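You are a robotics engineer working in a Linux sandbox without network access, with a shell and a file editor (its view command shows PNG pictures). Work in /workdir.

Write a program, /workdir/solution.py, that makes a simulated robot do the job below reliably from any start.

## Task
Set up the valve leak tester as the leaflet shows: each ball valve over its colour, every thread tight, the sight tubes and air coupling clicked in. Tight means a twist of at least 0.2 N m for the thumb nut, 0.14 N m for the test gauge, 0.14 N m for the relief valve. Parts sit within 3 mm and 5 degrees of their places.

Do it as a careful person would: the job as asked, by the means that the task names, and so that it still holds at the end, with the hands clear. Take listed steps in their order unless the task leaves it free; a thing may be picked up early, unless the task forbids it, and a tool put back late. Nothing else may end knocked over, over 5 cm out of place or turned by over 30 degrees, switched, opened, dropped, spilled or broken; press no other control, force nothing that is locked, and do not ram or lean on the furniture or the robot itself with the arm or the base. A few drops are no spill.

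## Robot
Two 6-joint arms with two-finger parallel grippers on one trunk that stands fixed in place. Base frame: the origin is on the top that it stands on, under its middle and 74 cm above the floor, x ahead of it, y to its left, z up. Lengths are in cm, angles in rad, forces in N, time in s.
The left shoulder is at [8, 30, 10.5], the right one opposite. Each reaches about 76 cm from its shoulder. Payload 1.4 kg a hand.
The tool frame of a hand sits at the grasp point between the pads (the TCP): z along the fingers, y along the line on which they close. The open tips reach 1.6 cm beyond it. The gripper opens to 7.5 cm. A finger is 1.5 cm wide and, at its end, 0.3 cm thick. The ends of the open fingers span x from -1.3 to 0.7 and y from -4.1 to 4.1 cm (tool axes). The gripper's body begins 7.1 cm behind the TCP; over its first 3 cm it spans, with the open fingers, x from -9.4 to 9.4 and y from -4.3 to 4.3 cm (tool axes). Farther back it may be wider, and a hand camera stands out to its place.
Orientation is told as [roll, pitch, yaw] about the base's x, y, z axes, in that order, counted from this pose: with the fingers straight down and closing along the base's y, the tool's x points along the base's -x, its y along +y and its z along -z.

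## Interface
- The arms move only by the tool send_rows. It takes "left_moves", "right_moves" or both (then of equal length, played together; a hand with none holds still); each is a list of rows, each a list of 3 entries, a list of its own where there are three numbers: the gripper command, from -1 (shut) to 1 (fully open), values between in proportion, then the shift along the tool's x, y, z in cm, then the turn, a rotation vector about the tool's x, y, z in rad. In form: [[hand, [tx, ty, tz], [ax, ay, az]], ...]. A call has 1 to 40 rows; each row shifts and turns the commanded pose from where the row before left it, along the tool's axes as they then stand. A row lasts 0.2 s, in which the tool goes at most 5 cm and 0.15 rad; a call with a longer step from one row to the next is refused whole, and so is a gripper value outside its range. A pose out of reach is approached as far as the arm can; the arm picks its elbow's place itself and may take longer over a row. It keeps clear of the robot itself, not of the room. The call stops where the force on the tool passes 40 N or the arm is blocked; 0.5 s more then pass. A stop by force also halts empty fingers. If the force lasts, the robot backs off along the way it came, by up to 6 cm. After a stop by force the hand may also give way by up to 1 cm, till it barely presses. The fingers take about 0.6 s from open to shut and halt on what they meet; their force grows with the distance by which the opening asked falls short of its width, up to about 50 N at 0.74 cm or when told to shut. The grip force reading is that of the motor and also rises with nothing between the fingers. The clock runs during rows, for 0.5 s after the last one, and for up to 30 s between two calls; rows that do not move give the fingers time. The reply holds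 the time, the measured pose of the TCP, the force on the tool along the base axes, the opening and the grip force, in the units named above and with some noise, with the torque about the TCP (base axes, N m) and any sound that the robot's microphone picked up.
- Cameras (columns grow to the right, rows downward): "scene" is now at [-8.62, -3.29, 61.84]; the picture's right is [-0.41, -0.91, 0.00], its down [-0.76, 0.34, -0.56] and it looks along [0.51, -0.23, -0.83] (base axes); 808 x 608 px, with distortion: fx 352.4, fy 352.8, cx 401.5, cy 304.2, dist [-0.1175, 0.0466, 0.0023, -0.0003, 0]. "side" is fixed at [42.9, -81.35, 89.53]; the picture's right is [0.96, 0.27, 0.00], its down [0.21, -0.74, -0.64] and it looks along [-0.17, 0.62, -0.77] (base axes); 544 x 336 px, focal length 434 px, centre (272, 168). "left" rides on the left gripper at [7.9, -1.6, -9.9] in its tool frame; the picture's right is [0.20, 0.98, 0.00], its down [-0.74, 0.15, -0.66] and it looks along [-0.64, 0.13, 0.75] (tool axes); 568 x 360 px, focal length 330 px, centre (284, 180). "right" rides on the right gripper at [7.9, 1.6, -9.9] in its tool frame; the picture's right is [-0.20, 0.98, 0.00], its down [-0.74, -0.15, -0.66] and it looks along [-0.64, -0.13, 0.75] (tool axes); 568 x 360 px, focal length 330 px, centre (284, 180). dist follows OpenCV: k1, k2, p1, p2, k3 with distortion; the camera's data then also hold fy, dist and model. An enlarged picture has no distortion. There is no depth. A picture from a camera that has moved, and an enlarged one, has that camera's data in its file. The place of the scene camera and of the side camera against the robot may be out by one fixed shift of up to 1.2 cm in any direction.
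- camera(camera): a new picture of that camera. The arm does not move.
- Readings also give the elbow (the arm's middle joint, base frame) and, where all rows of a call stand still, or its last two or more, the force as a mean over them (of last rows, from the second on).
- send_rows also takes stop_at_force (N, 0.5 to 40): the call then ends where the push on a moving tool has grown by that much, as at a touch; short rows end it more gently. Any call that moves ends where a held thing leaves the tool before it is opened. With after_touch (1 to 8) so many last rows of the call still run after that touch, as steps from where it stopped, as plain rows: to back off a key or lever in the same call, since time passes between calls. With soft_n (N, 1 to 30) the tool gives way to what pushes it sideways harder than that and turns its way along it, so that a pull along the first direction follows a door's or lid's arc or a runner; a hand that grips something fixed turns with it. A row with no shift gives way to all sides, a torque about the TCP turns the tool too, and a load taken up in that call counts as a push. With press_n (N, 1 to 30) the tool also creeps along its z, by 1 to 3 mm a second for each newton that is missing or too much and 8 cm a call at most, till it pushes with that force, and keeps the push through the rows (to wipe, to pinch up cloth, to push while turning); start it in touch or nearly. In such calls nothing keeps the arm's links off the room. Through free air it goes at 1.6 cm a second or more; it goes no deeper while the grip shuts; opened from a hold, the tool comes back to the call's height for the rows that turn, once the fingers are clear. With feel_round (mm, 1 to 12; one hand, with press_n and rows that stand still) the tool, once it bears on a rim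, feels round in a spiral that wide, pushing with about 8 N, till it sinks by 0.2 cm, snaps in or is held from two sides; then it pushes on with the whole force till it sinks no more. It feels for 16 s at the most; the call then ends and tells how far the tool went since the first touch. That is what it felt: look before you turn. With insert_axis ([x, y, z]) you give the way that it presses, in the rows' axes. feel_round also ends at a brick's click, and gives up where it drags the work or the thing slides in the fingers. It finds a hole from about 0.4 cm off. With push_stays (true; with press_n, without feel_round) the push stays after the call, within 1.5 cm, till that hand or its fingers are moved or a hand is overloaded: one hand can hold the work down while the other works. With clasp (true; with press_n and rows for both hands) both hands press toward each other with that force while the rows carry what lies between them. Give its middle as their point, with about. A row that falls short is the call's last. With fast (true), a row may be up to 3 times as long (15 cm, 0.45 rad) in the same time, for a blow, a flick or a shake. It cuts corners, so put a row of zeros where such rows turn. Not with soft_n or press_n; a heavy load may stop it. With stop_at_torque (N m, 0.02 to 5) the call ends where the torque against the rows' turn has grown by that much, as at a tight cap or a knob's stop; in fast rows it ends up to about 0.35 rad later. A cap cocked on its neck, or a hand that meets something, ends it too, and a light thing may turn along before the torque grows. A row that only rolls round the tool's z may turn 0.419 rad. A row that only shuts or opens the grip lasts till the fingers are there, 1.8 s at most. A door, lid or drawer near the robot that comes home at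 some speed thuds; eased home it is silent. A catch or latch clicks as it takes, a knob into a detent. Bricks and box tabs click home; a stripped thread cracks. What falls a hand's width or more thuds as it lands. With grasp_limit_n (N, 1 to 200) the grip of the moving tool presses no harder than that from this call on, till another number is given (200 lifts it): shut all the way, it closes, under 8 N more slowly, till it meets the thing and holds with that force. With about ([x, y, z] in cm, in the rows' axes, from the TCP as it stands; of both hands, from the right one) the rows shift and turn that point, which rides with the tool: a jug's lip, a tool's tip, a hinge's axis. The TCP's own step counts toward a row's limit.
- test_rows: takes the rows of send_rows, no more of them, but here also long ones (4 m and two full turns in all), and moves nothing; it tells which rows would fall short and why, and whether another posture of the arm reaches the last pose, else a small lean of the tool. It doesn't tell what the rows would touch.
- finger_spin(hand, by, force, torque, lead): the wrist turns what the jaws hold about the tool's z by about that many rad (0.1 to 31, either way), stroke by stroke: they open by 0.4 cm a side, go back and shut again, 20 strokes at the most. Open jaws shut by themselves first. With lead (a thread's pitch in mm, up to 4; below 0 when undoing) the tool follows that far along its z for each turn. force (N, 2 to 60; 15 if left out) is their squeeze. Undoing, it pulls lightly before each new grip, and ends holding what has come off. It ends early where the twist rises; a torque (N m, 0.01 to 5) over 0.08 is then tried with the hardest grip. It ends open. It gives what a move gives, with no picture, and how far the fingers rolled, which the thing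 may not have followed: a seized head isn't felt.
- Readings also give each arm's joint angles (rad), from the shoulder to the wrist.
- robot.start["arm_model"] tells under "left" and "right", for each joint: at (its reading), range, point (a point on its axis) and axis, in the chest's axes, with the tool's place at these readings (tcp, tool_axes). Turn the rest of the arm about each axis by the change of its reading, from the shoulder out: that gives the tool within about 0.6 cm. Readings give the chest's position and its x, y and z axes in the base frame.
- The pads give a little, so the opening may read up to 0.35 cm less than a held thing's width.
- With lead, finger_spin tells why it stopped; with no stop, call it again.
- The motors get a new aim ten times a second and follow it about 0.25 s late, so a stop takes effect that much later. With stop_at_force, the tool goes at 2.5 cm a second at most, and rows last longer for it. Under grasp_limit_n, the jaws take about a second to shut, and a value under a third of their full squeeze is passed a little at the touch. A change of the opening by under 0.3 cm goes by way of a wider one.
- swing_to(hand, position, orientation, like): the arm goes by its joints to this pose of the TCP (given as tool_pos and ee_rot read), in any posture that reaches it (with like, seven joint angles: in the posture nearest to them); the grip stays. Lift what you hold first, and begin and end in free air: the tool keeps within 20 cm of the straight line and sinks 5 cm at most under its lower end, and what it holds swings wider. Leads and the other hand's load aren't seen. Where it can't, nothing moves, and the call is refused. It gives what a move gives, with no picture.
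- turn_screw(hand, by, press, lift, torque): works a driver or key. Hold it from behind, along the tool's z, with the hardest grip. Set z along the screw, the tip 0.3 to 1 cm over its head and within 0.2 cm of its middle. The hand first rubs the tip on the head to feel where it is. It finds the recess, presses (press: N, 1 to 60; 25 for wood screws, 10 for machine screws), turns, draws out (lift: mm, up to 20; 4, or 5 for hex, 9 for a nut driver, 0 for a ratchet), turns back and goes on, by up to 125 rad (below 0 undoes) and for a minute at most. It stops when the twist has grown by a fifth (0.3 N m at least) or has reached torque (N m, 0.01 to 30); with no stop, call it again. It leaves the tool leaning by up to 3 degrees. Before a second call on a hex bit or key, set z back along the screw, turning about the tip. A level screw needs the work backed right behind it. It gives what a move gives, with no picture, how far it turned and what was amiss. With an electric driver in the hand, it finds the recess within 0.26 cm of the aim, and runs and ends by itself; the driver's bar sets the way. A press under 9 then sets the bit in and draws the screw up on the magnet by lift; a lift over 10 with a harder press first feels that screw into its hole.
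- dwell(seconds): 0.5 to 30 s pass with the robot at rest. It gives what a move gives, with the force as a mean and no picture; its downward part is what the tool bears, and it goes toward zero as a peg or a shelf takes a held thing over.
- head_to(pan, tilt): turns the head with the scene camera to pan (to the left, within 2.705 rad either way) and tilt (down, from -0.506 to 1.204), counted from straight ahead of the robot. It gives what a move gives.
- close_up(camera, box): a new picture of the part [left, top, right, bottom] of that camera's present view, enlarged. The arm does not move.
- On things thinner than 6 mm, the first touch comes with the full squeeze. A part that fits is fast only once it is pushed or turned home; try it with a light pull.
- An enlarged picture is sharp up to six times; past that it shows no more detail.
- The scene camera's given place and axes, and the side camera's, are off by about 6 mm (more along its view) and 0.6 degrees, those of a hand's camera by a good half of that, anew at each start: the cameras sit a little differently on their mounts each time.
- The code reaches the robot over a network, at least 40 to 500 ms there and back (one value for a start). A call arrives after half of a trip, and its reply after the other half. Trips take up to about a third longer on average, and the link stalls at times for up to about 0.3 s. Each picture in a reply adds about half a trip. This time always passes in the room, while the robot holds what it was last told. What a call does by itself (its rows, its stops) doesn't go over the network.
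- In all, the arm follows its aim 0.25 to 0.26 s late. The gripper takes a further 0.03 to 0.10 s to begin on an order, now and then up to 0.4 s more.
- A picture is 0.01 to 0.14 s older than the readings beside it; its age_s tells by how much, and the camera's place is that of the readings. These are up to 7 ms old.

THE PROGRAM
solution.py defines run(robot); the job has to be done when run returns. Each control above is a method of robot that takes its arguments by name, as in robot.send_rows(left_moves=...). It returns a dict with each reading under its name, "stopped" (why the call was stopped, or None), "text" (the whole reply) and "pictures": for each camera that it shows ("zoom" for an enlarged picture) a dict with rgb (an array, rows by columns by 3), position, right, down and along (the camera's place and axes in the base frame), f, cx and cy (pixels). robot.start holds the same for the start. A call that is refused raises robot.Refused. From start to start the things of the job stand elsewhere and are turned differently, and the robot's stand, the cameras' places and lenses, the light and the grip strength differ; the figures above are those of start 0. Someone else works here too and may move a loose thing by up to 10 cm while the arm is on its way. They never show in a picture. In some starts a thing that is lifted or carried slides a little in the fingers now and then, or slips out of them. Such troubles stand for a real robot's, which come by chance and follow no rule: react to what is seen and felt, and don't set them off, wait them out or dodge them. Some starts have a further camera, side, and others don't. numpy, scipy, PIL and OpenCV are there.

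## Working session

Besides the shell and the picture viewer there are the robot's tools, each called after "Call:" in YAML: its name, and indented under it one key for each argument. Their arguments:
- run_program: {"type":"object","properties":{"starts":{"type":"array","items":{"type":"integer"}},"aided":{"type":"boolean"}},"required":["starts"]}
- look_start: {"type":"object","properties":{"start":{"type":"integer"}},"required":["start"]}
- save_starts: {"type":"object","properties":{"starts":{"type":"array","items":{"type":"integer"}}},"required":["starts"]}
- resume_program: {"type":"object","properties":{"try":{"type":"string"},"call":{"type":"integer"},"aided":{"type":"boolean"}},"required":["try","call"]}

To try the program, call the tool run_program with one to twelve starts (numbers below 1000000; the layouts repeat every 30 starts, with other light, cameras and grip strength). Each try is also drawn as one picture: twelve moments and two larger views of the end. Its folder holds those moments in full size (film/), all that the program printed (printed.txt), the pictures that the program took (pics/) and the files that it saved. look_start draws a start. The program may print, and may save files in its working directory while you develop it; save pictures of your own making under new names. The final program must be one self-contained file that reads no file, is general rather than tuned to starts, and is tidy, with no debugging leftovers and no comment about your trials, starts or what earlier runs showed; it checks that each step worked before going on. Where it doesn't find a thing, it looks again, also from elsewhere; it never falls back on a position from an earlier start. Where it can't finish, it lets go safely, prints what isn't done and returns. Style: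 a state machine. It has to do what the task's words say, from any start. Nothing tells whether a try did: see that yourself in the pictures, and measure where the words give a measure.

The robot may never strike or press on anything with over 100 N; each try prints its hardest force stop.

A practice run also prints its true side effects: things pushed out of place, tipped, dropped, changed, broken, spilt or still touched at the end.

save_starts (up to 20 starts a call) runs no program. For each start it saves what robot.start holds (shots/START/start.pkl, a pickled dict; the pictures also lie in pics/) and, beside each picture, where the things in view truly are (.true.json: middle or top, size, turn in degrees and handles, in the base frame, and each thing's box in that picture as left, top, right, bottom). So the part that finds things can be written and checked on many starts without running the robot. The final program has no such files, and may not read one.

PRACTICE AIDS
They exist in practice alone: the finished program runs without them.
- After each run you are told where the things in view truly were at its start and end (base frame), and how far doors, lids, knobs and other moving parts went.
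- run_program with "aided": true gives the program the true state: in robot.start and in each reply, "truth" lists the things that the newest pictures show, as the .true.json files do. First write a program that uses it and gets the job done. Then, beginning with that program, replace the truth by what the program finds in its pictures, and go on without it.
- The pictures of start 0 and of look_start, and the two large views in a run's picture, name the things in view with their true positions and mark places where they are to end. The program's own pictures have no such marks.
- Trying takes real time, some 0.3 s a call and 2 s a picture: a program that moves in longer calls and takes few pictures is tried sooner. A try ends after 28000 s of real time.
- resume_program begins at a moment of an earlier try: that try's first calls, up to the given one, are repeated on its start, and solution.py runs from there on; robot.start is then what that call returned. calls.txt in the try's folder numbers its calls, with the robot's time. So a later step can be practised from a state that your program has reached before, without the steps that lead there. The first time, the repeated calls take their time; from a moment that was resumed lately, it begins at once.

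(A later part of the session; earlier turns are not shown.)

```bash
cd /workdir && cat src/f_arm.py src/g_job.py
```

```text
# ---------------------------------------------------------------- the arm

FULL_OPENING = 7.5
FINGERTIP = 1.78
POST = np.array([(0, 0, 2, 5.5), (0, 0, 8, 5.2), (-1, 0, 13, 3), (-2.5, 0, 17, 3), (-4, 0, 21, 3), (-6, 0, 25, 3)])


class Setback(Exception):
    """A step did not work; the state machine decides what to do about it."""


def box_distance(points, low, high):
    outside = np.maximum(np.array(low) - points, points - np.array(high))
    return norm(outside.clip(0)) + outside.max(-1).clip(None, 0)


def between(start, end, share):
    turn = turn_of(start[:3, :3].T @ end[:3, :3])
    return frame(start[:3, 3] + share * (end[:3, 3] - start[:3, 3]), start[:3, :3] @ rot(share * turn))


def halted(reply):
    return bool(reply.get('stopped')) or 'out of reach' in reply['text']


class Arm:
    """Moves the true tool pose.  Each joint is led by the amount that friction makes it lag."""
    JOINT_MARGIN = .05

    def __init__(self, robot, hand, world):
        self.robot, self.hand, self.kinematics = robot, hand, Kinematics(hand)
        self.reading = robot.start
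        self.joints = self.kinematics.from_reading(self.read('joint angles'))
        self.given_mount = inverse(self.kinematics.forward(self.joints)) @ View.given_pose(robot.start['pictures'][hand])
        self.tool = Tool(world, self.kinematics, self.joints)
        self.camera = Node(world, 'hand camera', self.tool, self.given_mount, (.3, .3, .3, .005, .005, .005))
        self.fingers = {side: Node(world, 'finger', self.tool, frame(), FIXED, finger_shape(side)) for side in (-1, 1)}
        self.links = [Node(world, name, None, frame(), FIXED) for name in ('upper arm', 'forearm')]
        self.lag, self.sides = np.zeros(6), np.zeros(6)
        self.lag_scale = np.ones((2, 6))
        self.load, self.load_point = 0., np.zeros(3)
        self.aim, self.aim_known = self.joints, False
        self.width, self.rows, self.last_leg = FULL_OPENING, [], np.zeros(6)
        self.sounds = ''
        self.take(robot.start)

    def read(self, name):
        return self.reading[f'{self.hand}_{name}']

    def take(self, reply):
        """Takes over the readings of a reply."""
        self.reading = reply
        self.sounds += ''.join(line for line in reply['text'].splitlines() if line.startswith('heard'))
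        self.aim_known &= not halted(reply)
        self.joints = self.kinematics.from_reading(self.read('joint angles'))
        self.tool.set_joints(self.joints, self.sides)
        for side, finger in self.fingers.items():
            finger.put(self.tool, frame([0, side * self.read('opening') / 2, 0]), (0, .03, 0, 0, 0, 0))
        for link, balls in zip(self.links, self.balls(self.joints)):
            link.shape = Balls(balls)
        if self.aim_known:
            self.lag += self.aim - self.aim_for(self.joints)
        else:
            self.aim = self.aim_for(self.joints)
        self.planned = self.pose()
        return reply

    def pose(self):
        return self.tool.pose()

    def aim_for(self, joints):
        """The command that holds these joint angles against friction and the upward force on the tool."""
        return joints + self.lag - self.kinematics.yielding(joints, self.load, self.load_point)

    def balls(self, joints):
        """The room that the arm takes up, below and beyond its elbow."""
        tool, (base, shoulder, elbow, pitch, wrist, _), _ = self.kinematics.chain(joints)
        hand = np.c_[apply(tool, [(-4, -6, -8), (-4, 0, -8), (-4, 6, -8), (-2, -3, -3), (-2, 3, -3), (7, 0, -11)]),
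                     (4.5, 5, 4.5, 3.5, 3.5, 3.5)]
        return (np.vstack([np.linspace([*base[:2], 1, 4.6], [*shoulder, 5.3], 5), np.linspace([*shoulder, 4], [*elbow, 6.5], 9)]),
                np.vstack([np.linspace([*elbow, 7], [*pitch, 6], 8), np.linspace([*pitch, 6], [*wrist, 6], 3), hand]))

    def reaches(self, pose, margin=JOINT_MARGIN):
        return self.kinematics.margin(self.tool.joints_for(pose, np.zeros(6))) > margin

    def leaned(self, pose):
        """The pose, with the fingers leaning outward or inward as little as brings it within reach."""
        bearing = self.kinematics.bearing(pose[:3, 3])
        for lean in sorted(np.arange(-20, 48) * .025, key=lambda lean: abs(lean - .001)):
            candidate = frame(pose[:3, 3], rot(-lean * rot_z(bearing)[:, 1]) @ pose[:3, :3])
            if self.reaches(candidate):
                return candidate
        raise Setback('a place is out of reach')

    def body_gap(self, pose, opening, balls):
        """The least distance of the gripper's body and camera from these balls."""
        points, half = apply(inverse(pose), balls[:, :3]), 3.2 + .83 * opening
        body = box_distance(points, (-8.7, -half, -12), (.1, half, -5.7))
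        camera = norm(points - [7.7, -1.9 * self.kinematics.side, -12]) - 1.3
        return (np.minimum(body, camera) - balls[:, 3]).min()

    def robot_gap(self, pose, opening):
        base, shoulder, elbow = self.kinematics.chain(self.tool.joints_for(pose, np.zeros(6)))[1][:3]
        own = np.vstack([np.linspace(base * [1, 1, 0], base + 3.7 * UP, 6), np.linspace(shoulder, elbow, 10)])
        return self.body_gap(pose, opening, np.vstack([np.c_[own, np.full(len(own), 5.15)], POST]))

    def finger_gap(self, pose, opening, points):
        points = apply(inverse(pose), points)
        return min(((points - [0, side * opening / 2, 0]) @ planes[:, :3].T + planes[:, 3]).max(1).min()
                   for side, finger in self.fingers.items() for planes in finger.shape.blocks)

    def usual_lag(self, joints):
        return np.array([6, 4 + 1.6 * abs(self.kinematics.weight_torques(joints)[1]), 14, 9, 6, 9]) / 1000

    def row(self, shift=(0, 0, 0), turn=(0, 0, 0)):
        return [float(2 * self.width / FULL_OPENING - 1), [float(x) for x in shift], [float(x) for x in turn]]

    def plan(self, poses, speed=1.):
        """Queues the rows of one leg through these poses, starting and ending softly."""
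        if not self.aim_known:
            self.regain_aim()
        stations, sides = [self.joints], self.sides
        for pose in poses:
            sides = np.clip(sides + (self.tool.joints_for(pose, sides) - stations[-1]) / .004, -1, 1)
            stations.append(self.tool.joints_for(pose, sides))
        stations = np.array(stations)
        if min(self.kinematics.margin(joints) for joints in stations[1:]) < 0:
            raise Setback('a place is out of reach')
        lengths = [0.]
        for start, end in zip(stations, stations[1:]):
            _, origins, axes = self.kinematics.chain((start + end) / 2)
            tool = self.kinematics.forward((start + end) / 2)[:3, 3]
            shift, turn = (end - start) @ np.cross(axes, tool - origins), (end - start) @ axes
            lengths.append(lengths[-1] + max(norm(shift) / 3.8, norm(turn) / .13, np.abs(end - start).max() / .16, 1e-6))
        count = 2
        while True:
            steps = speed * np.minimum(np.minimum(np.arange(1, count + 1) / 2.5, (np.arange(count, 0, -1) / 4) ** 1.5), 1)
            if steps.sum() >= lengths[-1]:
                break
            count += 1
        for length in np.cumsum(steps) / steps.sum() * lengths[-1]:
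            self.step_to(np.array([np.interp(length, lengths, column) for column in stations.T]))
        self.sides, self.last_leg, self.planned = sides, stations[-1] - stations[-2], poses[-1]

    def step_to(self, joints):
        change = joints - self.joints
        most = self.usual_lag(joints) * self.lag_scale[(change > 0).astype(int), range(6)]
        wanted = np.sign(change) * most - self.lag
        self.lag = self.lag + wanted * np.clip(20 * np.abs(change) / (np.abs(wanted) + 1e-9), 0, 1)
        start, end = self.kinematics.forward(self.aim), self.kinematics.forward(self.aim_for(joints))
        whole = inverse(start) @ end
        count = int(max(norm(whole[:3, 3]) / 4.9, norm(turn_of(whole[:3, :3])) / .147)) + 1
        for index in range(count):
            part = inverse(between(start, end, index / count)) @ between(start, end, (index + 1) / count)
            self.rows.append(self.row(part[:3, 3], turn_of(part[:3, :3])))
        self.joints, self.aim = joints, self.aim_for(joints)

    def plan_line(self, pose, speed=1., lean=False):
        count = int(norm(pose[:3, 3] - self.planned[:3, 3]) / 1.5) + 1
        poses = [between(self.planned, pose, (index + 1) / count) for index in range(count)]
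        self.plan([self.leaned(step) for step in poses] if lean else poses, speed)

    def send(self, free=True, **options):
        """Plays the queued rows; from a move through free air it learns how far each joint lags."""
        rows, self.rows, goal = self.rows + [self.row()], [], self.planned
        for first in range(0, len(rows), 40):
            reply = self.robot.send_rows(**{f'{self.hand}_moves': rows[first:first + 40]}, **options)
            if halted(reply):
                self.take(reply)
                return False
        self.take(reply)
        if free and norm(self.miss(goal)) > .5:
            self.aim_known = False
        if self.aim_known and free:
            for joint in np.flatnonzero(np.abs(self.last_leg) > .004):
                way = int(self.last_leg[joint] > 0)
                seen = self.lag[joint] * (2 * way - 1) / self.usual_lag(self.joints)[joint]
                self.lag_scale[way, joint] += .4 * (np.clip(seen, .2, 2.2) - self.lag_scale[way, joint])
        self.last_leg = np.zeros(6)
        return True

    def go(self, free=True):
        if not self.send(free):
            raise Setback('the arm was stopped on its way')

    def regain_aim(self):
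        """After a stop or a wide miss the commanded pose is in doubt; a swing on the spot sets it anew."""
        self.lag = np.clip(self.lag, -self.usual_lag(self.joints), self.usual_lag(self.joints))
        self.aim = np.clip(self.aim_for(self.joints), Kinematics.LOW + .01, Kinematics.HIGH - .01)
        pose = self.kinematics.forward(self.aim)
        angles = Rotation.from_matrix(pose[:3, :3] @ FINGERS_DOWN).as_euler('xyz')
        reply = self.robot.swing_to(hand=self.hand, position=pose[:3, 3].tolist(), orientation=angles.tolist())
        self.aim_known = True
        self.take(reply)

    def miss(self, pose, point=(0, 0, FINGERTIP)):
        return apply(self.pose(), point) - apply(pose, point)

    def settle(self, pose, tolerance=.15, point=(0, 0, FINGERTIP)):
        """Corrects until a point of the tool is where the pose puts it."""
        for _ in range(3):
            if norm(self.miss(pose, point) * [1, 1, .4]) < tolerance:
                break
            self.plan([pose], .15)
            self.go(free=False)

    def set_width(self, width, **options):
        self.width, self.rows = width, []
        self.take(self.robot.send_rows(**{f'{self.hand}_moves': [self.row()]}, **options))
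        return self.read('opening')

    def plan_load(self, load, rows=4):
        """Queues rows that build up a downward push (or take up a weight, if below 0) where the tool stands."""
        if not self.aim_known:
            self.regain_aim()
        for self.load in np.linspace(self.load, load, rows + 1)[1:]:
            self.step_to(self.joints)


# ---------------------------------------------------------------- the bench

POCKETS = [(x, y) for x in (-4.6, 0, 4.6) for y in (-2.3, 2.3)]
SQUARES = np.array([(x + .65, -2.83, -.9) for x in HOLES])


@dataclass(eq=False)
class Kind:
    """A kind of part and how it is handled; heights are counted from the shoulder on which it sits."""
    model: object
    width: float            # between the fingers
    tips: float             # height of the fingertips
    top: float
    lead_in: float          # height over its seat at which it first touches
    rest: float = 0.        # height over its seat at which it comes to rest, not yet screwed or clicked in
    squeeze: float = 30.
    spare: float = .7       # gap to each open finger
    weight: float = 0.
    pitch: float = 0.
    twist: float = 0.       # N m that count as tight
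    clicks: bool = False

    @property
    def opening(self):
        return self.width + 2 * self.spare


KINDS = {'valve': Kind(lambda: valve_shape(ANY_VALVE), 1.3, .55, 1.7, 1.7),
         'plate': Kind(plate_shape, 4.4, .15, 1.2, 3., squeeze=60, spare=.5, weight=2.8),
         'nut': Kind(nut_shape, 2.75, .5, 1.5, 1.75, rest=.7, pitch=.125, twist=.2),
         'gauge': Kind(gauge_shape, 4.2, 1.1, 2.8, 1.05, rest=.28, pitch=.09, twist=.14),
         'relief valve': Kind(relief_shape, 2.6, 1.3, 3.05, 1.05, rest=.28, pitch=.09, twist=.14),
         'coupling': Kind(coupling_shape, 1.7, .7, 2.45, 1.1, rest=.75, clicks=True),
         'tube': Kind(tube_shape, 2.05, 3.2, 5.3, 1.3, rest=.3, spare=.55, clicks=True)}


class Part(Node):
    """A thing that has to go to a seat on the manifold."""

    def __init__(self, world, name, parent, local):
        self.kind = KINDS[name]
        super().__init__(world, name, parent, local, SEATED, self.kind.model())
        self.colour = np.zeros(len(VALVE_COLOURS))


class Bench:
    """What is known of the things on the bench, and the means to look at them."""
    AWAY = np.array([-200, 0, 0])

    def __init__(self, robot):
        self.robot, self.world = robot, World()
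        self.mats, self.scene_given = {}, None
        self.scene_camera = Node(self.world, 'scene camera', None, frame(), FIXED)
        self.manifold = Node(self.world, 'manifold', None, frame(self.AWAY + BLOCK_TOP * UP), FIXED, manifold_shape())
        self.plate = Part(self.world, 'plate', None, frame(self.AWAY + 1.2 * UP))
        self.nuts = [Part(self.world, 'nut', None, frame(self.AWAY)) for _ in STUDS]
        self.trays = [self.new_tray('valve tray', (6.8, 4.4, 2.3), POCKETS, ['valve'] * 6),
                      self.new_tray('tube tray', (6.8, 4.4, 1.6), POCKETS, ['tube'] * 6),
                      self.new_tray('fitting tray', (6.6, 1.7, 1.7), [(-5, 0), (0, 0), (5, 0)],
                                    ['relief valve', 'gauge', 'coupling'])]
        self.parts = [node for node in self.world.nodes if isinstance(node, Part)]
        self.strip = np.zeros((6, len(VALVE_COLOURS)))
        view = self.view_of('scene', robot.start['pictures']['scene'])
        place = search(view, self.manifold, (30, 0), 55, .6, 36)[0][1][:3, 3]
        self.arm = Arm(robot, 'left' if place[1] > 0 else 'right', self.world)
        self.heading = self.arm.kinematics.bearing(place)
        self.middle = self.arm.kinematics.around(self.heading, 15, 0)
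        self.cells = self.middle + np.mgrid[-65:66, -65:66, 0:1].reshape(3, -1).T
        self.seen_bare, self.seen_covered = np.zeros((2, len(self.cells)), bool)
        self.walls = np.zeros((0, 3))

    def new_tray(self, name, size, pockets, parts):
        tray = Node(self.world, name, None, frame(self.AWAY + size[2] * UP), FIXED, tray_shape(*size, pockets))
        for pocket, part in zip(pockets, parts):
            Part(self.world, part, tray, frame([*pocket, 0]))
< truncated lines 297-307 >
...          self.scene_given = given
                self.scene_camera.put(None, given, (.8, .8, 1., .01, .01, .01))
            eye = self.scene_camera
        else:
            self.arm.tool.set_joints(self.arm.kinematics.solve(given @ inverse(self.arm.given_mount)), self.arm.sides)
            eye = self.arm.camera
        return View(picture, self.mats.get(camera, self.mats['scene']), eye)

    def look(self, camera=None):
        camera = camera or self.arm.hand
        view = self.view_of(camera, self.robot.camera(camera=camera)['pictures'][camera])
        if camera == 'scene':
            self.note_cover(view)
        else:
            self.world.fit(view, list(self.arm.fingers.values()), .65)
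        return view

    def look_closer(self, view, centre, size):
        """An enlarged picture of what lies within a size around a point."""
        camera = 'scene' if view.eye is self.scene_camera else self.arm.hand
        depth = apply(inverse(view.eye.pose()), centre)[2]
        half = np.minimum(view.size / view.size[0] * max(size * view.focal / depth, view.size[0] / 6), view.size) / 2
        middle = np.clip(view.project(centre), half, view.size - half)
        box = [int(value) for value in (*(middle - half), *(middle + half))]
        return self.view_of(camera, self.robot.close_up(camera=camera, box=box)['pictures']['zoom'], whole=False)

    def shown(self, view, points):
        return view.contains(view.project(points)) & unhidden(self.world.screens(view.eye), view.eye.place(), points)

    def note_cover(self, view):
        """Notes where the scene camera sees the bare mat and where something else."""
        shown = self.shown(view, self.cells)
        bare = view.colour_at(view.project(self.cells[shown]), MAT) > .3
        self.seen_bare[shown] |= bare
        self.seen_covered[shown] |= ~bare

    def raise_walls(self):
        """Whatever covers the mat and is no known thing is taken to be as tall as a bin."""
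        known = [node for node in self.world.nodes if node.shape and node.name != 'forearm']
        foreign = self.seen_covered & ~self.seen_bare & (norm(self.cells - self.arm.kinematics.base * [1, 1, 0]) > 14)
        foreign &= unhidden([(node.shape, inverse(node.pose())) for node in known], self.scene_camera.place(), self.cells)
        grid = cv2.morphologyEx(foreign.reshape(131, 131).astype(np.uint8), cv2.MORPH_OPEN, np.ones((7, 7)))
        cells = self.cells[grid.ravel() > 0]
        cells = cells[(cells[:, :2].round() % 2 == 0).all(1)]
        self.walls = np.vstack([cells + height * UP for height in (3, 8, 12)])

    def obstacles(self, skip=()):
        return np.vstack([apply(node.pose(), node.shape.bumps) for node in self.world.nodes
                          if node.shape and node.parent is not self.arm.tool and node not in skip])

    def fit(self, view, thing, least=.6, anew=False):
        """Fits a thing and what sits on it, and notes the colours that show."""
        match = self.world.fit(view, thing.family(), least, anew=anew)
        if match and thing is self.manifold:
            self.read_strip(view)
        for valve in thing.family() if match else ():
            if valve.name == 'valve':
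                pixels = self.world.sights(view, [valve])[0].spot_pixels()[0]
                valve.colour += [view.colour_at(pixels, colour).sum() / 16 for colour in VALVE_COLOURS]
        return match

    def read_strip(self, view):
        pose, eye = self.manifold.pose(), view.eye.place()
        for square, votes in zip(SQUARES, self.strip):
            points = apply(pose, square + np.mgrid[-1:2, 0:1, -1:2].reshape(3, -1).T * .25)
            fineness = unit(points[4] - eye) @ pose[:3, 1] * view.focal / norm(points[4] - eye)
            pixels = view.project(points[self.shown(view, points)])
            if fineness > 2.5 and len(pixels) > 5:
                votes += [min(fineness / 4, 1) * view.colour_at(pixels, colour).mean() for colour in VALVE_COLOURS]

    def take_best(self, view, thing, poses, doubt):
        """Puts a thing at the one of these first guesses from which it fits best."""
        matches = []
        for pose in poses:
            thing.put(None, pose, doubt)
            matches.append(self.world.fit(view, [thing], keep=False))
        thing.put(None, poses[np.argmax(matches)], doubt)

    def spot(self, view, thing):
        """Searches a view for a loose thing and confirms it by its edges."""
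        before, small = thing.local, thing.name == 'nut'
        for member in thing.family():
            member.colour = np.zeros(len(VALVE_COLOURS))
        others = np.array([apply(part.pose(), 1.5 * UP) for part in self.parts if part not in thing.family()])
        thing.put(None, shifted(before, self.AWAY), FIXED)
        for score, pose in search(view, thing, self.middle, 55, .3 if small else .4, 1 if small else 72):
            ray = unit(apply(pose, 1.5 * UP) - view.eye.place())
            if score < .6 or small and norm(np.cross(others - view.eye.place(), ray)).min() < 2.2:
                continue
            thing.put(None, pose, ROUGHLY_PLACED)
            if self.world.sights(view, [thing])[0].share < (.6 if thing is self.manifold else .8 if thing is self.plate else .4):
                continue
            size = 2.6 * norm(thing.shape.spots[:, :2]).max() + 7
            close = self.look_closer(view, pose[:3, 3], size) if view.eye is self.scene_camera else view
            if thing is self.manifold:
                self.take_best(close, thing, [pose, pose @ frame(axes=rot_z(PI))], ROUGHLY_PLACED)
            if thing is self.plate and self.world.fit(close, [thing], .5, keep=False):
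                self.take_best(close, thing, [pose @ frame([3.6 * i, 0, 0]) for i in range(-2, 3)], ROUGHLY_PLACED)
            if self.fit(close, thing, .78 if thing is self.plate else .68, anew=True):
                if thing is not self.manifold:
                    thing.loosen((.3, .3, .5, .005, .005, 0))
                return True
        thing.put(None, before, ROUGHLY_PLACED)
        return False


# ---------------------------------------------------------------- ways and grips

YAWS = np.radians(np.arange(-110, 111, 10))
TILTS = (0, .15, -.15, .3, -.3, .45, -.45, .6, -.6, .75, .9)


class Planner:
    """Chooses poses that keep the wide gripper clear of the robot and of the things."""

    def __init__(self, bench):
        self.bench, self.arm, self.kinematics = bench, bench.arm, bench.arm.kinematics

    def awkwardness(self, pose, opening, points):
        """A cost for standing here: high near the robot, near other things and near the joints' ends."""
        arm, walls = self.arm, self.bench.walls
        margin = self.kinematics.margin(arm.tool.joints_for(pose, np.zeros(6)))
        if margin < arm.JOINT_MARGIN + .01:
            return np.inf
        cost = 10 * max(.2 - margin, 0) + 4 * max(2.5 - arm.robot_gap(pose, opening), 0) ** 2
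        points, walls = (some[norm(some[:, :2] - pose[:2, 3]) < 16] for some in (points, walls))
        if len(points):
            cost += 20 * max(.6 - arm.finger_gap(pose, opening, points), 0)
            cost += 8 * max(1.5 - arm.body_gap(pose, opening, np.c_[points, np.zeros(len(points))]), 0) ** 2
        if len(walls):
            cost += max(1.5 - arm.body_gap(pose, opening, np.c_[walls, np.ones(len(walls))]), 0)
        return cost

    def stances(self, part, pose):
        """The poses that are the same to a part as this one, each with a cost."""
        if part.name == 'plate':
            return [(0, pose)]
        return [(.4 * abs(yaw), frame(pose[:3, 3], rot_z(self.kinematics.bearing(pose[:3, 3]) + yaw))) for yaw in YAWS]

    @staticmethod
    def grip(kind, tilt=0., offset=0., turn=0.):
        """The tool's pose in the frame of the part that it holds."""
        axes = rot_z(turn) @ rot_y(-tilt) @ FINGERS_DOWN
        height = kind.tips + .5 * abs(np.sin(tilt)) + .5 * np.cos(tilt)
        return frame(np.array([offset, 0, height]) - (FINGERTIP - .5) * axes[:, 2], axes)

    def best_stance(self, part, pose, grip, points, rise):
        best = (np.inf, None)
        for cost, stance in sorted(self.stances(part, pose), key=lambda option: option[0]):
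            if cost < best[0]:
                cost += self.awkwardness(stance @ grip, part.kind.opening, points)
            if cost < best[0]:
                cost += .5 * self.awkwardness(shifted(stance @ grip, rise * UP), part.kind.opening, points)
            if cost < best[0]:
                best = (cost, stance)
        return best

    def best_grip(self, part, seat):
        """A grip that serves both for taking and for placing a part, and the stance for taking it."""
        kind, points = part.kind, self.bench.obstacles(skip=[part])
        ways = product(TILTS, (0, -1, 1, -2, 2), (0, PI)) if part.name == 'plate' else product(TILTS, [0], [0])
        rise, best = max(kind.top - kind.tips, kind.lead_in) + .5, (np.inf, None, None)
        for cost, way in sorted((6 * abs(way[0]) + way[1] ** 2, way) for way in ways):
            if cost < best[0]:
                grip = self.grip(kind, *way)
                taking, stance = self.best_stance(part, part.pose(), grip, points, kind.top - kind.tips + .8)
                cost += taking + self.best_stance(part, seat, grip, points, rise)[0]
                if cost < best[0]:
                    best = (cost, grip, stance)
        if best[0] == np.inf:
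            raise Setback(f'the {part.name} is out of reach')
        return best[1:]

    def round_part(self, part, yaw):
        """The tool's pose for turning an upright part, at a yaw from the outward direction."""
        place = part.place() + .1 * UP
        return frame(place, rot_z(self.kinematics.bearing(place) + yaw)) @ self.grip(part.kind)

    def stroke(self, part):
        """The first and the last yaw of the longest free clockwise turn round a part."""
        yaws, points = np.linspace(1.9, -1.9, 39), self.bench.obstacles(skip=[part])
        costs = np.array([self.awkwardness(self.round_part(part, yaw), part.kind.opening, points) for yaw in yaws])
        for allowed in (2, 5, 9, 14):
            runs = np.flatnonzero(np.diff(np.r_[0, costs < allowed, 0])).reshape(-1, 2)
            first, last = max(runs, key=np.diff, default=(0, 0))
            if last - first > 10:
                return yaws[first], yaws[last - 1]
        raise Setback(f'there is no room to turn the {part.name}')

    def vantage(self, points, facing=UP, yaw=0., width=FULL_OPENING):
        """A pose, with about this yaw, from which the hand's camera sees most of these points well."""
        arm, kinematics, options = self.arm, self.kinematics, []
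        bearings = kinematics.bearing(points.mean(0)) + np.linspace(-1.4, 1.4, 15)
        for bearing, distance, height, turn in product(bearings, range(12, 43, 5), (10.5, 14.5), YAWS[1::2]):
            pose = kinematics.pose(kinematics.around(bearing, distance, height), turn)
            camera = pose @ arm.camera.local
            seen, rays = apply(inverse(camera), points), camera[:3, 3] - points
            inside = (np.abs(seen[:, 0]) < .78 * seen[:, 2]) & (np.abs(seen[:, 1] + .08 * seen[:, 2]) < .4 * seen[:, 2])
            worth = inside * np.sqrt((16 * rays @ facing / norm(rays) ** 2).clip(0, 1))
            options.append((20 * (1 - worth.mean()) + 2 * abs(turn - yaw), pose, worth))
        obstacles, best = self.bench.obstacles(), (np.inf, None)
        for cost, pose, worth in sorted(options, key=lambda option: option[0]):
            if cost < best[0]:
                base = Balls(arm.balls(kinematics.solve(pose))[0])
                cost += 20 * (worth * base.hides(apply(pose, arm.camera.local[:3, 3]), points)).mean()
                best = min(best, (cost + 3 * self.awkwardness(pose, width, obstacles), pose), key=lambda option: option[0])
        return best[1]

    def travel(self, pose, width=None, speed=1.):
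        """Up, across at a height that clears everything on the way, and down."""
        arm, kinematics = self.arm, self.kinematics
        start, carried = arm.planned, [node for node in self.bench.parts if node.parent is arm.tool]
        ends = [(kinematics.bearing(end[:3, 3]), kinematics.distance(end[:3, 3])) for end in (start, pose)]
        track = np.array([kinematics.around(*polar, 0) for polar in np.linspace(*ends, 40)])
        points = self.bench.obstacles()
        aside = norm(points[:, None, :2] - track[:, :2]).min(1)
        for berth in (4.7, .7):
            needs = [(6, FINGERTIP)] + [(norm(part.shape.bumps[:, :2]).max() + berth,
                                         part.local[2, 3] + min(part.kind.lead_in, 1.7)) for part in carried]
            height = max(points[aside < radius, 2].max(initial=2) + 1.2 + hanging for radius, hanging in needs)
            if kinematics.distance(pose[:3, 3]) > 20 or arm.reaches(shifted(pose, max(height - pose[2, 3], 0) * UP)):
                break
        if start[2, 3] < height - .3:
            arm.plan_line(shifted(start, (height - start[2, 3]) * UP), speed, lean=True)
        arm.width = arm.width if width is None else width
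        over = arm.leaned(shifted(pose, max(height - pose[2, 3], 0) * UP))
        arm.plan(self.way_across(arm.planned, over), speed)
        if over[2, 3] > pose[2, 3] + .01:
            arm.plan([arm.leaned(between(shifted(pose, (over[2, 3] - pose[2, 3]) * UP), pose, share))
                      for share in (.25, .5, .75)] + [pose], .7 * speed)
        arm.go()

    def way_across(self, start, end):
        """Poses on a curve round the arm's base, bulging out or in where the hand would near the robot."""
        arm, kinematics = self.arm, self.kinematics
        first, last = kinematics.solve(start), kinematics.solve(end)
        count = int(np.abs(last - first).max() / .12) + 2
        opening = max(arm.width, arm.read('opening'))

        def gap(pose):
            own = arm.robot_gap(pose, opening)
            if self.bench.plate.parent is not arm.tool:
                return own
            rim = apply(pose @ self.bench.plate.local, self.bench.plate.shape.bumps)[:, :2]
            return min(own, norm(rim - kinematics.base[:2]).min() - 5.5, norm(rim).min() - 6)
        wanted = min(gap(start), gap(end), 2.)
        ways = []
        for bulge in (0, 3, -3, 6, -6, 9):
            poses = []
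            for share in np.arange(1, count) / count:
                pose = kinematics.forward(first + share * (last - first))
                pose[2, 3] = start[2, 3] + share * (end[2, 3] - start[2, 3])
                outward = rot_z(kinematics.bearing(pose[:3, 3]))[:, 0]
                poses.append(arm.leaned(shifted(pose, bulge * min(4 * share, 4 - 4 * share, 1) * outward)))
            ways.append((min(gap(pose) for pose in poses), poses))
            if ways[-1][0] > wanted - .3:
                break
        return max(ways, key=lambda way: way[0])[1] + [end]
```

```bash
cd /workdir && cat src/h_job.py
```

```text
# ---------------------------------------------------------------- the job

PLATE_TOP = FLANGE + PLATE_THICKNESS
WASHER = .09


class Seat:
    """A place on the manifold and the part that goes there."""

    def __init__(self, label, name, *place):
        self.label, self.name, self.local = label, name, frame(np.add(place, (0, .03, 0)))
        self.part = None


class Job:
    """The state machine.  Each state does one thing, checks it and returns the next state."""
    SETBACKS_PER_STEP = 8

    def __init__(self, robot):
        self.bench = Bench(robot)
        self.robot, self.arm, self.world = robot, self.bench.arm, self.bench.world
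        self.planner = Planner(self.bench)
        self.valve_seats = [Seat(f'ball valve {i + 1}', 'valve', x, 0, 0) for i, x in enumerate(HOLES)]
        left, right = (Seat(f'thumb nut {i + 1}', 'nut', x, 0, PLATE_TOP) for i, x in enumerate(STUDS))
        gauge, relief = (Seat(name, name, *PORTS[name], WASHER) for name in ('gauge', 'relief valve'))
        clicked = [Seat('air coupling', 'coupling', *PORTS['coupling'], 0)]
        clicked += [Seat(f'sight tube {i + 1}', 'tube', x, 0, PLATE_TOP) for i, x in enumerate(HOLES)]
        # The plate rocks on the valves, so both nuts come down on it before either is tightened.
        self.steps = [(self.survey, None), (self.calibrate, None), (self.find_the_rest, None), (self.read_colours, None),
                      *[(self.place, seat) for seat in self.valve_seats],
                      (self.place, Seat('clamp plate', 'plate', 0, 0, FLANGE)),
                      *[(state, seat) for seat in (left, right) for state in (self.place, self.run_down)],
                      (self.tighten, right), (self.tighten, left),
                      *[(state, seat) for seat in (gauge, relief) for state in (self.place, self.run_down, self.tighten)],
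                      *[(self.place, seat) for seat in clicked],
                      (self.park, None)]
        self.unseen = [self.bench.manifold, self.bench.plate, *self.bench.trays, *self.bench.nuts]
        self.setbacks, self.catches, self.grip, self.stance, self.idle_twists = 0, 0, None, None, []

    @property
    def seat(self):
        return self.steps[0][1]

    @property
    def part(self):
        return self.seat.part

    def run(self):
        state = self.survey
        while state:
            try:
                state = state()
            except (Setback, self.robot.Refused) as trouble:
                print(f'Setback: {trouble}.')
                self.setbacks += 1
                if state == self.give_up:
                    break
                state = self.recover if self.setbacks < self.SETBACKS_PER_STEP else self.give_up
        for state, seat in self.steps:
            print('Not done:', state.__name__.replace('_', ' '), seat.label if seat else '')
        if not self.steps:
            print('The leak tester is set up.')

    def next_step(self):
        self.steps.pop(0)
        self.setbacks = self.catches = 0
        return self.steps[0][0] if self.steps else None

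    # ------------------------------------------------------------ looking

    def lookouts(self):
        """Pauses where the arm stands, and then at one place after the other round its base."""
        arm, kinematics = self.arm, self.arm.kinematics
        yield
        for turn in (1, -1, 0, 1.6, -1.6, .5, -.5):
            pose = kinematics.pose(kinematics.around(self.bench.heading + turn * kinematics.side, 22, 15))
            if self.planner.awkwardness(pose, arm.width, self.bench.obstacles()) < 4:
                self.planner.travel(pose)
                yield

    def see_manifold(self, points, facing=UP, yaw=0., width=FULL_OPENING):
        bench, pose = self.bench, self.bench.manifold.pose()
        self.planner.travel(self.planner.vantage(apply(pose, points), pose[:3, :3] @ facing, yaw, width), width)
        view = bench.look()
        return bench.fit(view, bench.manifold, .65) or bench.spot(view, bench.manifold)

    def still_there(self):
        """Looks whether the loose part stands where it was, and refines its place."""
        owner = self.part.parent or self.part
        owner.loosen((.15, .15, .12, .003, .003, .01))
        view = self.bench.look()
        return self.bench.fit(view, owner, .62) and self.world.rate(view, [self.part])[0] > .5

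    def look_at_held(self):
        """Measures how the part sits in the fingers, where it may have slid, and where its seat is."""
        view, part = self.bench.look(), self.part
        long = part.name == 'plate'
        part.loosen((.03, .01, .03, .005, .01, .003 * long))
        steady, covariance = self.world.fit(view, [part], keep=False), self.world.covariance.copy()
        part.loosen((.5, .02, .5, .02, .2, .02 * long))
        if self.world.fit(view, [part], keep=False) < steady + .04:
            self.world.covariance = covariance
        seen = self.world.fit(view, [part])
        self.bench.fit(view, self.bench.manifold)
        if not seen:
            raise Setback(f'the {part.name} is not seen in the fingers')

    def seated_height(self):
        """Measures how high the part stands over its seat."""
        view, part = self.bench.look(), self.part
        self.bench.fit(view, self.bench.manifold) or self.world.fit(view, [part])
        offset = part.local[:3, 3] - self.seat.local[:3, 3]
        if self.world.rate(view, [part])[0] < .5 or norm(offset[:2]) > .25 or lean_of(part.local) > .07:
            raise Setback(f'the {part.name} is not on its seat')
        return offset[2]

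    # ------------------------------------------------------------ small moves

    def seat_pose(self):
        return self.bench.manifold.pose() @ self.seat.local

    def tool_over_seat(self, height):
        """The tool's pose that stands the held part upright at a height over its seat."""
        return shifted(self.seat_pose() @ self.stance, height * UP) @ inverse(self.part.local)

    def height(self):
        return (self.part.place() - self.seat_pose()[:3, 3])[2]

    def bring_to(self, height, free=False):
        self.arm.plan_line(self.tool_over_seat(height), .3)
        self.arm.go(free)

    def push(self, force):
        self.arm.plan_load(force - self.part.kind.weight, 3)
        self.arm.go(free=False)

    def rise(self, by):
        self.arm.plan_line(shifted(self.arm.pose(), by * UP), .6, lean=True)
        self.arm.go()

    def holding(self):
        kind = self.part.kind
        return self.arm.width == 0 and kind.width - .45 < self.arm.read('opening') < kind.width + .25

    def grasp(self, squeeze):
        self.arm.set_width(0, grasp_limit_n=squeeze)
        if not self.holding():
            raise Setback(f'the fingers missed the {self.part.name}')

    def reach_round(self, yaw):
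        """Brings the open fingers down round the seated part."""
        arm, kind = self.arm, self.part.kind
        pose = self.planner.round_part(self.part, yaw)
        self.planner.travel(arm.leaned(shifted(pose, (kind.top - kind.tips + .8) * UP)), kind.opening)
        self.seated_height()
        arm.settle(arm.leaned(shifted(self.planner.round_part(self.part, yaw), (kind.top - kind.tips + .8) * UP)), .4)
        arm.plan_line(self.planner.round_part(self.part, yaw), .5, lean=True)
        arm.go()

    def turn(self, start, end):
        yaws = np.linspace(start, end, int(abs(end - start) / .1) + 2)[1:]
        self.arm.plan([self.planner.round_part(self.part, yaw) for yaw in yaws])
        self.arm.go(free=self.arm.width > 0)
        return self.arm.read('moment')[2]

    # ------------------------------------------------------------ states

    def survey(self):
        bench = self.bench
        for _ in self.lookouts():
            view = bench.look('scene')
            self.unseen = [thing for thing in self.unseen if not bench.spot(view, thing)]
            if bench.manifold not in self.unseen:
                bench.raise_walls()
                return self.next_step
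        raise Setback('the manifold is not to be seen')

    def calibrate(self):
        """Looks at the manifold from three postures, which shows the errors of the arm's readings."""
        points = self.bench.manifold.shape.spots[:, :3]
        views = ((points, 0, 7.5), (points[points[:, 0] < 3], 1.4, 4.5), (points[points[:, 0] > -3], -1.4, 2.))
        if sum(bool(self.see_manifold(some, UP, yaw, width)) for some, yaw, width in views) < 2:
            raise Setback('the hand camera does not see the manifold')
        return self.next_step

    def find_the_rest(self):
        for _ in self.lookouts():
            for camera in (self.arm.hand, 'scene') if self.unseen else ():
                view = self.bench.look(camera)
                self.unseen = [thing for thing in self.unseen if not self.bench.spot(view, thing)]
            if not self.unseen:
                self.bench.raise_walls()
                return self.next_step
        raise Setback(f'the {self.unseen[0].name} is not to be seen')

    def read_colours(self):
        for yaw in (0, 1.5, -1.5, .7, -.7):
            unread = SQUARES[self.bench.strip.max(1) < .7]
            if len(unread):
                self.see_manifold(unread[:1] if self.setbacks else unread, np.array([0, -1., 0]), yaw)
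        if (self.bench.strip.max(1) < .4).sum() > 1:
            raise Setback('the colours on the manifold cannot be read')
        return self.next_step

    def choose(self):
        """The loose part for this seat: the valve of its colour, else the one that lies nearest."""
        loose = [part for part in self.bench.parts if part.name == self.seat.name and part.parent is not self.bench.manifold]
        loose.sort(key=lambda part: norm(part.place() - self.seat_pose()[:3, 3]))
        if self.seat.name != 'valve':
            return loose[0]
        squares = self.bench.strip[self.valve_seats.index(self.seat):] + .02
        valves = np.array([valve.colour for valve in loose]) + .02
        alike = (squares / squares.sum(1, keepdims=True)) @ (valves / valves.sum(1, keepdims=True)).T
        return loose[linear_sum_assignment(alike.round(1), maximize=True)[1][0]]

    def place(self):
        """Chooses a part and takes the open hand over it."""
        self.seat.part = part = self.choose()
        kind = part.kind
        if part.name == 'plate' and part.pose()[:3, 0] @ self.seat_pose()[:3, 0] < 0:
            part.local = part.local @ frame(axes=rot_z(PI))
        self.grip, stance = self.planner.best_grip(part, self.seat_pose())
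        part.local = part.local @ inverse(part.pose()) @ stance
        self.planner.travel(shifted(part.pose() @ self.grip, (kind.top - kind.tips + .8) * UP), kind.opening)
        if not self.still_there():
            return self.look_for
        return self.pick_up if self.choose().colour.argmax() == part.colour.argmax() else self.place

    def pick_up(self):
        arm, part, kind = self.arm, self.part, self.part.kind
        over = shifted(part.pose() @ self.grip, (kind.top - kind.tips + .5) * UP)
        arm.settle(over, .6)
        arm.plan_line(over, .5)
        arm.plan_line(part.pose() @ self.grip, .5)
        arm.go()
        if not self.still_there():
            raise Setback(f'the {part.name} has moved')
        arm.settle(part.pose() @ self.grip, .2)
        self.grasp(kind.squeeze)
        local = inverse(arm.pose()) @ part.pose()
        local[1, 3] = 0
        part.put(arm.tool, local, (.1, .03, .08, .015, .03, .015 * (part.name == 'plate')))
        arm.load_point = local[:3, 3]
        arm.plan_load(-kind.weight, 2)
        self.rise(min(kind.lead_in, 1.7) + .8)
        self.look_at_held()
        return self.carry

    def carry(self):
        arm, part, kind = self.arm, self.part, self.part.kind
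        cost, stance = self.planner.best_stance(part, self.seat_pose(), inverse(part.local), self.bench.obstacles(),
                                                kind.lead_in + .5)
        if cost == np.inf:
            raise Setback(f'the {part.name} sits askew in the fingers')
        self.stance = inverse(self.seat_pose()) @ stance
        self.planner.travel(arm.leaned(self.tool_over_seat(kind.lead_in + 1.2)), speed=.6 if kind.weight else 1)
        self.look_at_held()
        return self.align

    def align(self):
        kind = self.part.kind
        self.bring_to(kind.lead_in + .4, free=not self.catches)
        self.look_at_held()
        self.arm.settle(self.tool_over_seat(kind.lead_in + .2), .12, self.part.local[:3, 3])
        return self.insert

    def insert(self):
        """Lowers the part by short steps, so that the soft arm pushes only gently where it catches."""
        kind = self.part.kind
        self.arm.sounds = ''
        while self.height() > kind.rest + .15:
            before = self.height()
            self.bring_to(max(before - .65, kind.rest - .2))
            if kind.weight:
                self.look_at_held()
            if self.height() > before - .12 or lean_of(self.part.pose()) > (.04 if kind.weight else .12):
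                self.catches += 1
                if self.catches % 5 == 0:
                    raise Setback(f'the {self.part.name} does not go in')
                return self.align
        return self.click if kind.clicks else self.let_go

    def click(self):
        """Pushes harder step by step until the catch is heard."""
        for force in (4, 9, 14, 19, 24):
            if 'snap' not in self.arm.sounds:
                self.arm.plan_load(force, 1)
                self.bring_to(max(self.height() - .25, -.1))
        if 'snap' not in self.arm.sounds:
            raise Setback(f'the {self.part.name} has not clicked in')
        self.arm.plan_load(2, 2)
        self.bring_to(self.height())
        return self.let_go

    def let_go(self):
        arm, part, kind = self.arm, self.part, self.part.kind
        if kind.weight:
            self.push(kind.weight)
        arm.set_width(kind.opening)
        arm.load = 0
        rest = kind.rest if kind.pitch else 0
        part.put(self.bench.manifold, shifted(self.seat.local @ self.stance, rest * UP), (.1, .1, .15, .02, .02, 0))
        self.rise(kind.top - kind.tips + 1)
        if self.seated_height() > rest + .25 or 'pop' in arm.sounds:
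            raise Setback(f'the {part.name} stands too high')
        return self.next_step

    def run_down(self):
        """Spins the part down its thread, stroke by stroke, until it all but touches."""
        arm, part, kind = self.arm, self.part, self.part.kind
        first, last = self.planner.stroke(part)
        self.reach_round(first)
        expected = np.inf
        for _ in range(int(2 * kind.rest / kind.pitch * 2 * PI / (first - last)) + 3):
            height = self.seated_height()
            angle = min((height - .02) / kind.pitch * 2 * PI, first - last)
            if angle < .6 or expected < height < .1:
                return self.next_step
            expected = height - .4 * angle / (2 * PI) * kind.pitch
            self.grasp(14)
            self.idle_twists.append(self.turn(first, first - angle))
            arm.set_width(kind.opening)
            part.local[2, 3] -= angle / (2 * PI) * kind.pitch
            part.loosen((0, 0, .03, 0, 0, 0))
            self.turn(first - angle, first)
        raise Setback(f'the {part.name} does not take its thread')

    def tighten(self):
        """Turns on in small steps until the twist, beyond the joints' friction, is twice what is asked."""
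        arm, kind = self.arm, self.part.kind
        friction = np.median(self.idle_twists)
        first, last = self.planner.stroke(self.part)
        self.reach_round(first)
        for _ in range(int(16 / (first - last)) + 1):
            self.grasp(200)
            yaw, twist = first, .1
            while yaw > last and twist < 2 * kind.twist:
                step = min(.07 if twist > .06 else .25, yaw - last + .01)
                twist, yaw = self.turn(yaw, yaw - step) - friction, yaw - step
            arm.set_width(kind.opening)
            if twist >= 2 * kind.twist:
                break
            self.turn(yaw, first)
        self.rise(kind.top - kind.tips + 1)
        self.part.loosen((0, 0, .1, 0, 0, 0))
        if self.seated_height() > .15 or twist < 2 * kind.twist:
            raise Setback(f'the {self.part.name} does not come tight')
        return self.next_step

    def look_for(self):
        self.unseen = [self.part.parent or self.part]
        self.find_the_rest()
        raise Setback(f'the {self.part.name} was not where it had been seen')

    def recover(self):
        """Gets the hand clear and takes the step up again where that is possible."""
        arm, part = self.arm, self.seat and self.part
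        arm.rows = []
        arm.aim_known = False
        arm.take(self.robot.dwell(seconds=.5))
        if part and part.parent is arm.tool:
            if not self.holding():
                self.bench.look('scene'); self.bench.look(); raise NotImplementedError('dropped')
            arm.load = -part.kind.weight
            self.rise(max(part.kind.lead_in + 1.2 - self.height(), .5))
            self.look_at_held()
            return self.carry
        arm.load = 0
        if part:
            arm.set_width(part.kind.opening)
            self.rise(3)
            if part.parent is self.bench.manifold and self.steps[0][0] == self.place:
                raise NotImplementedError('badly seated')
        return self.steps[0][0]

    def park(self):
        for _ in zip(range(2), self.lookouts()):
            pass
        return self.next_step

    def give_up(self):
        self.arm.set_width(FULL_OPENING)


def run(robot):
    Job(robot).run()
```

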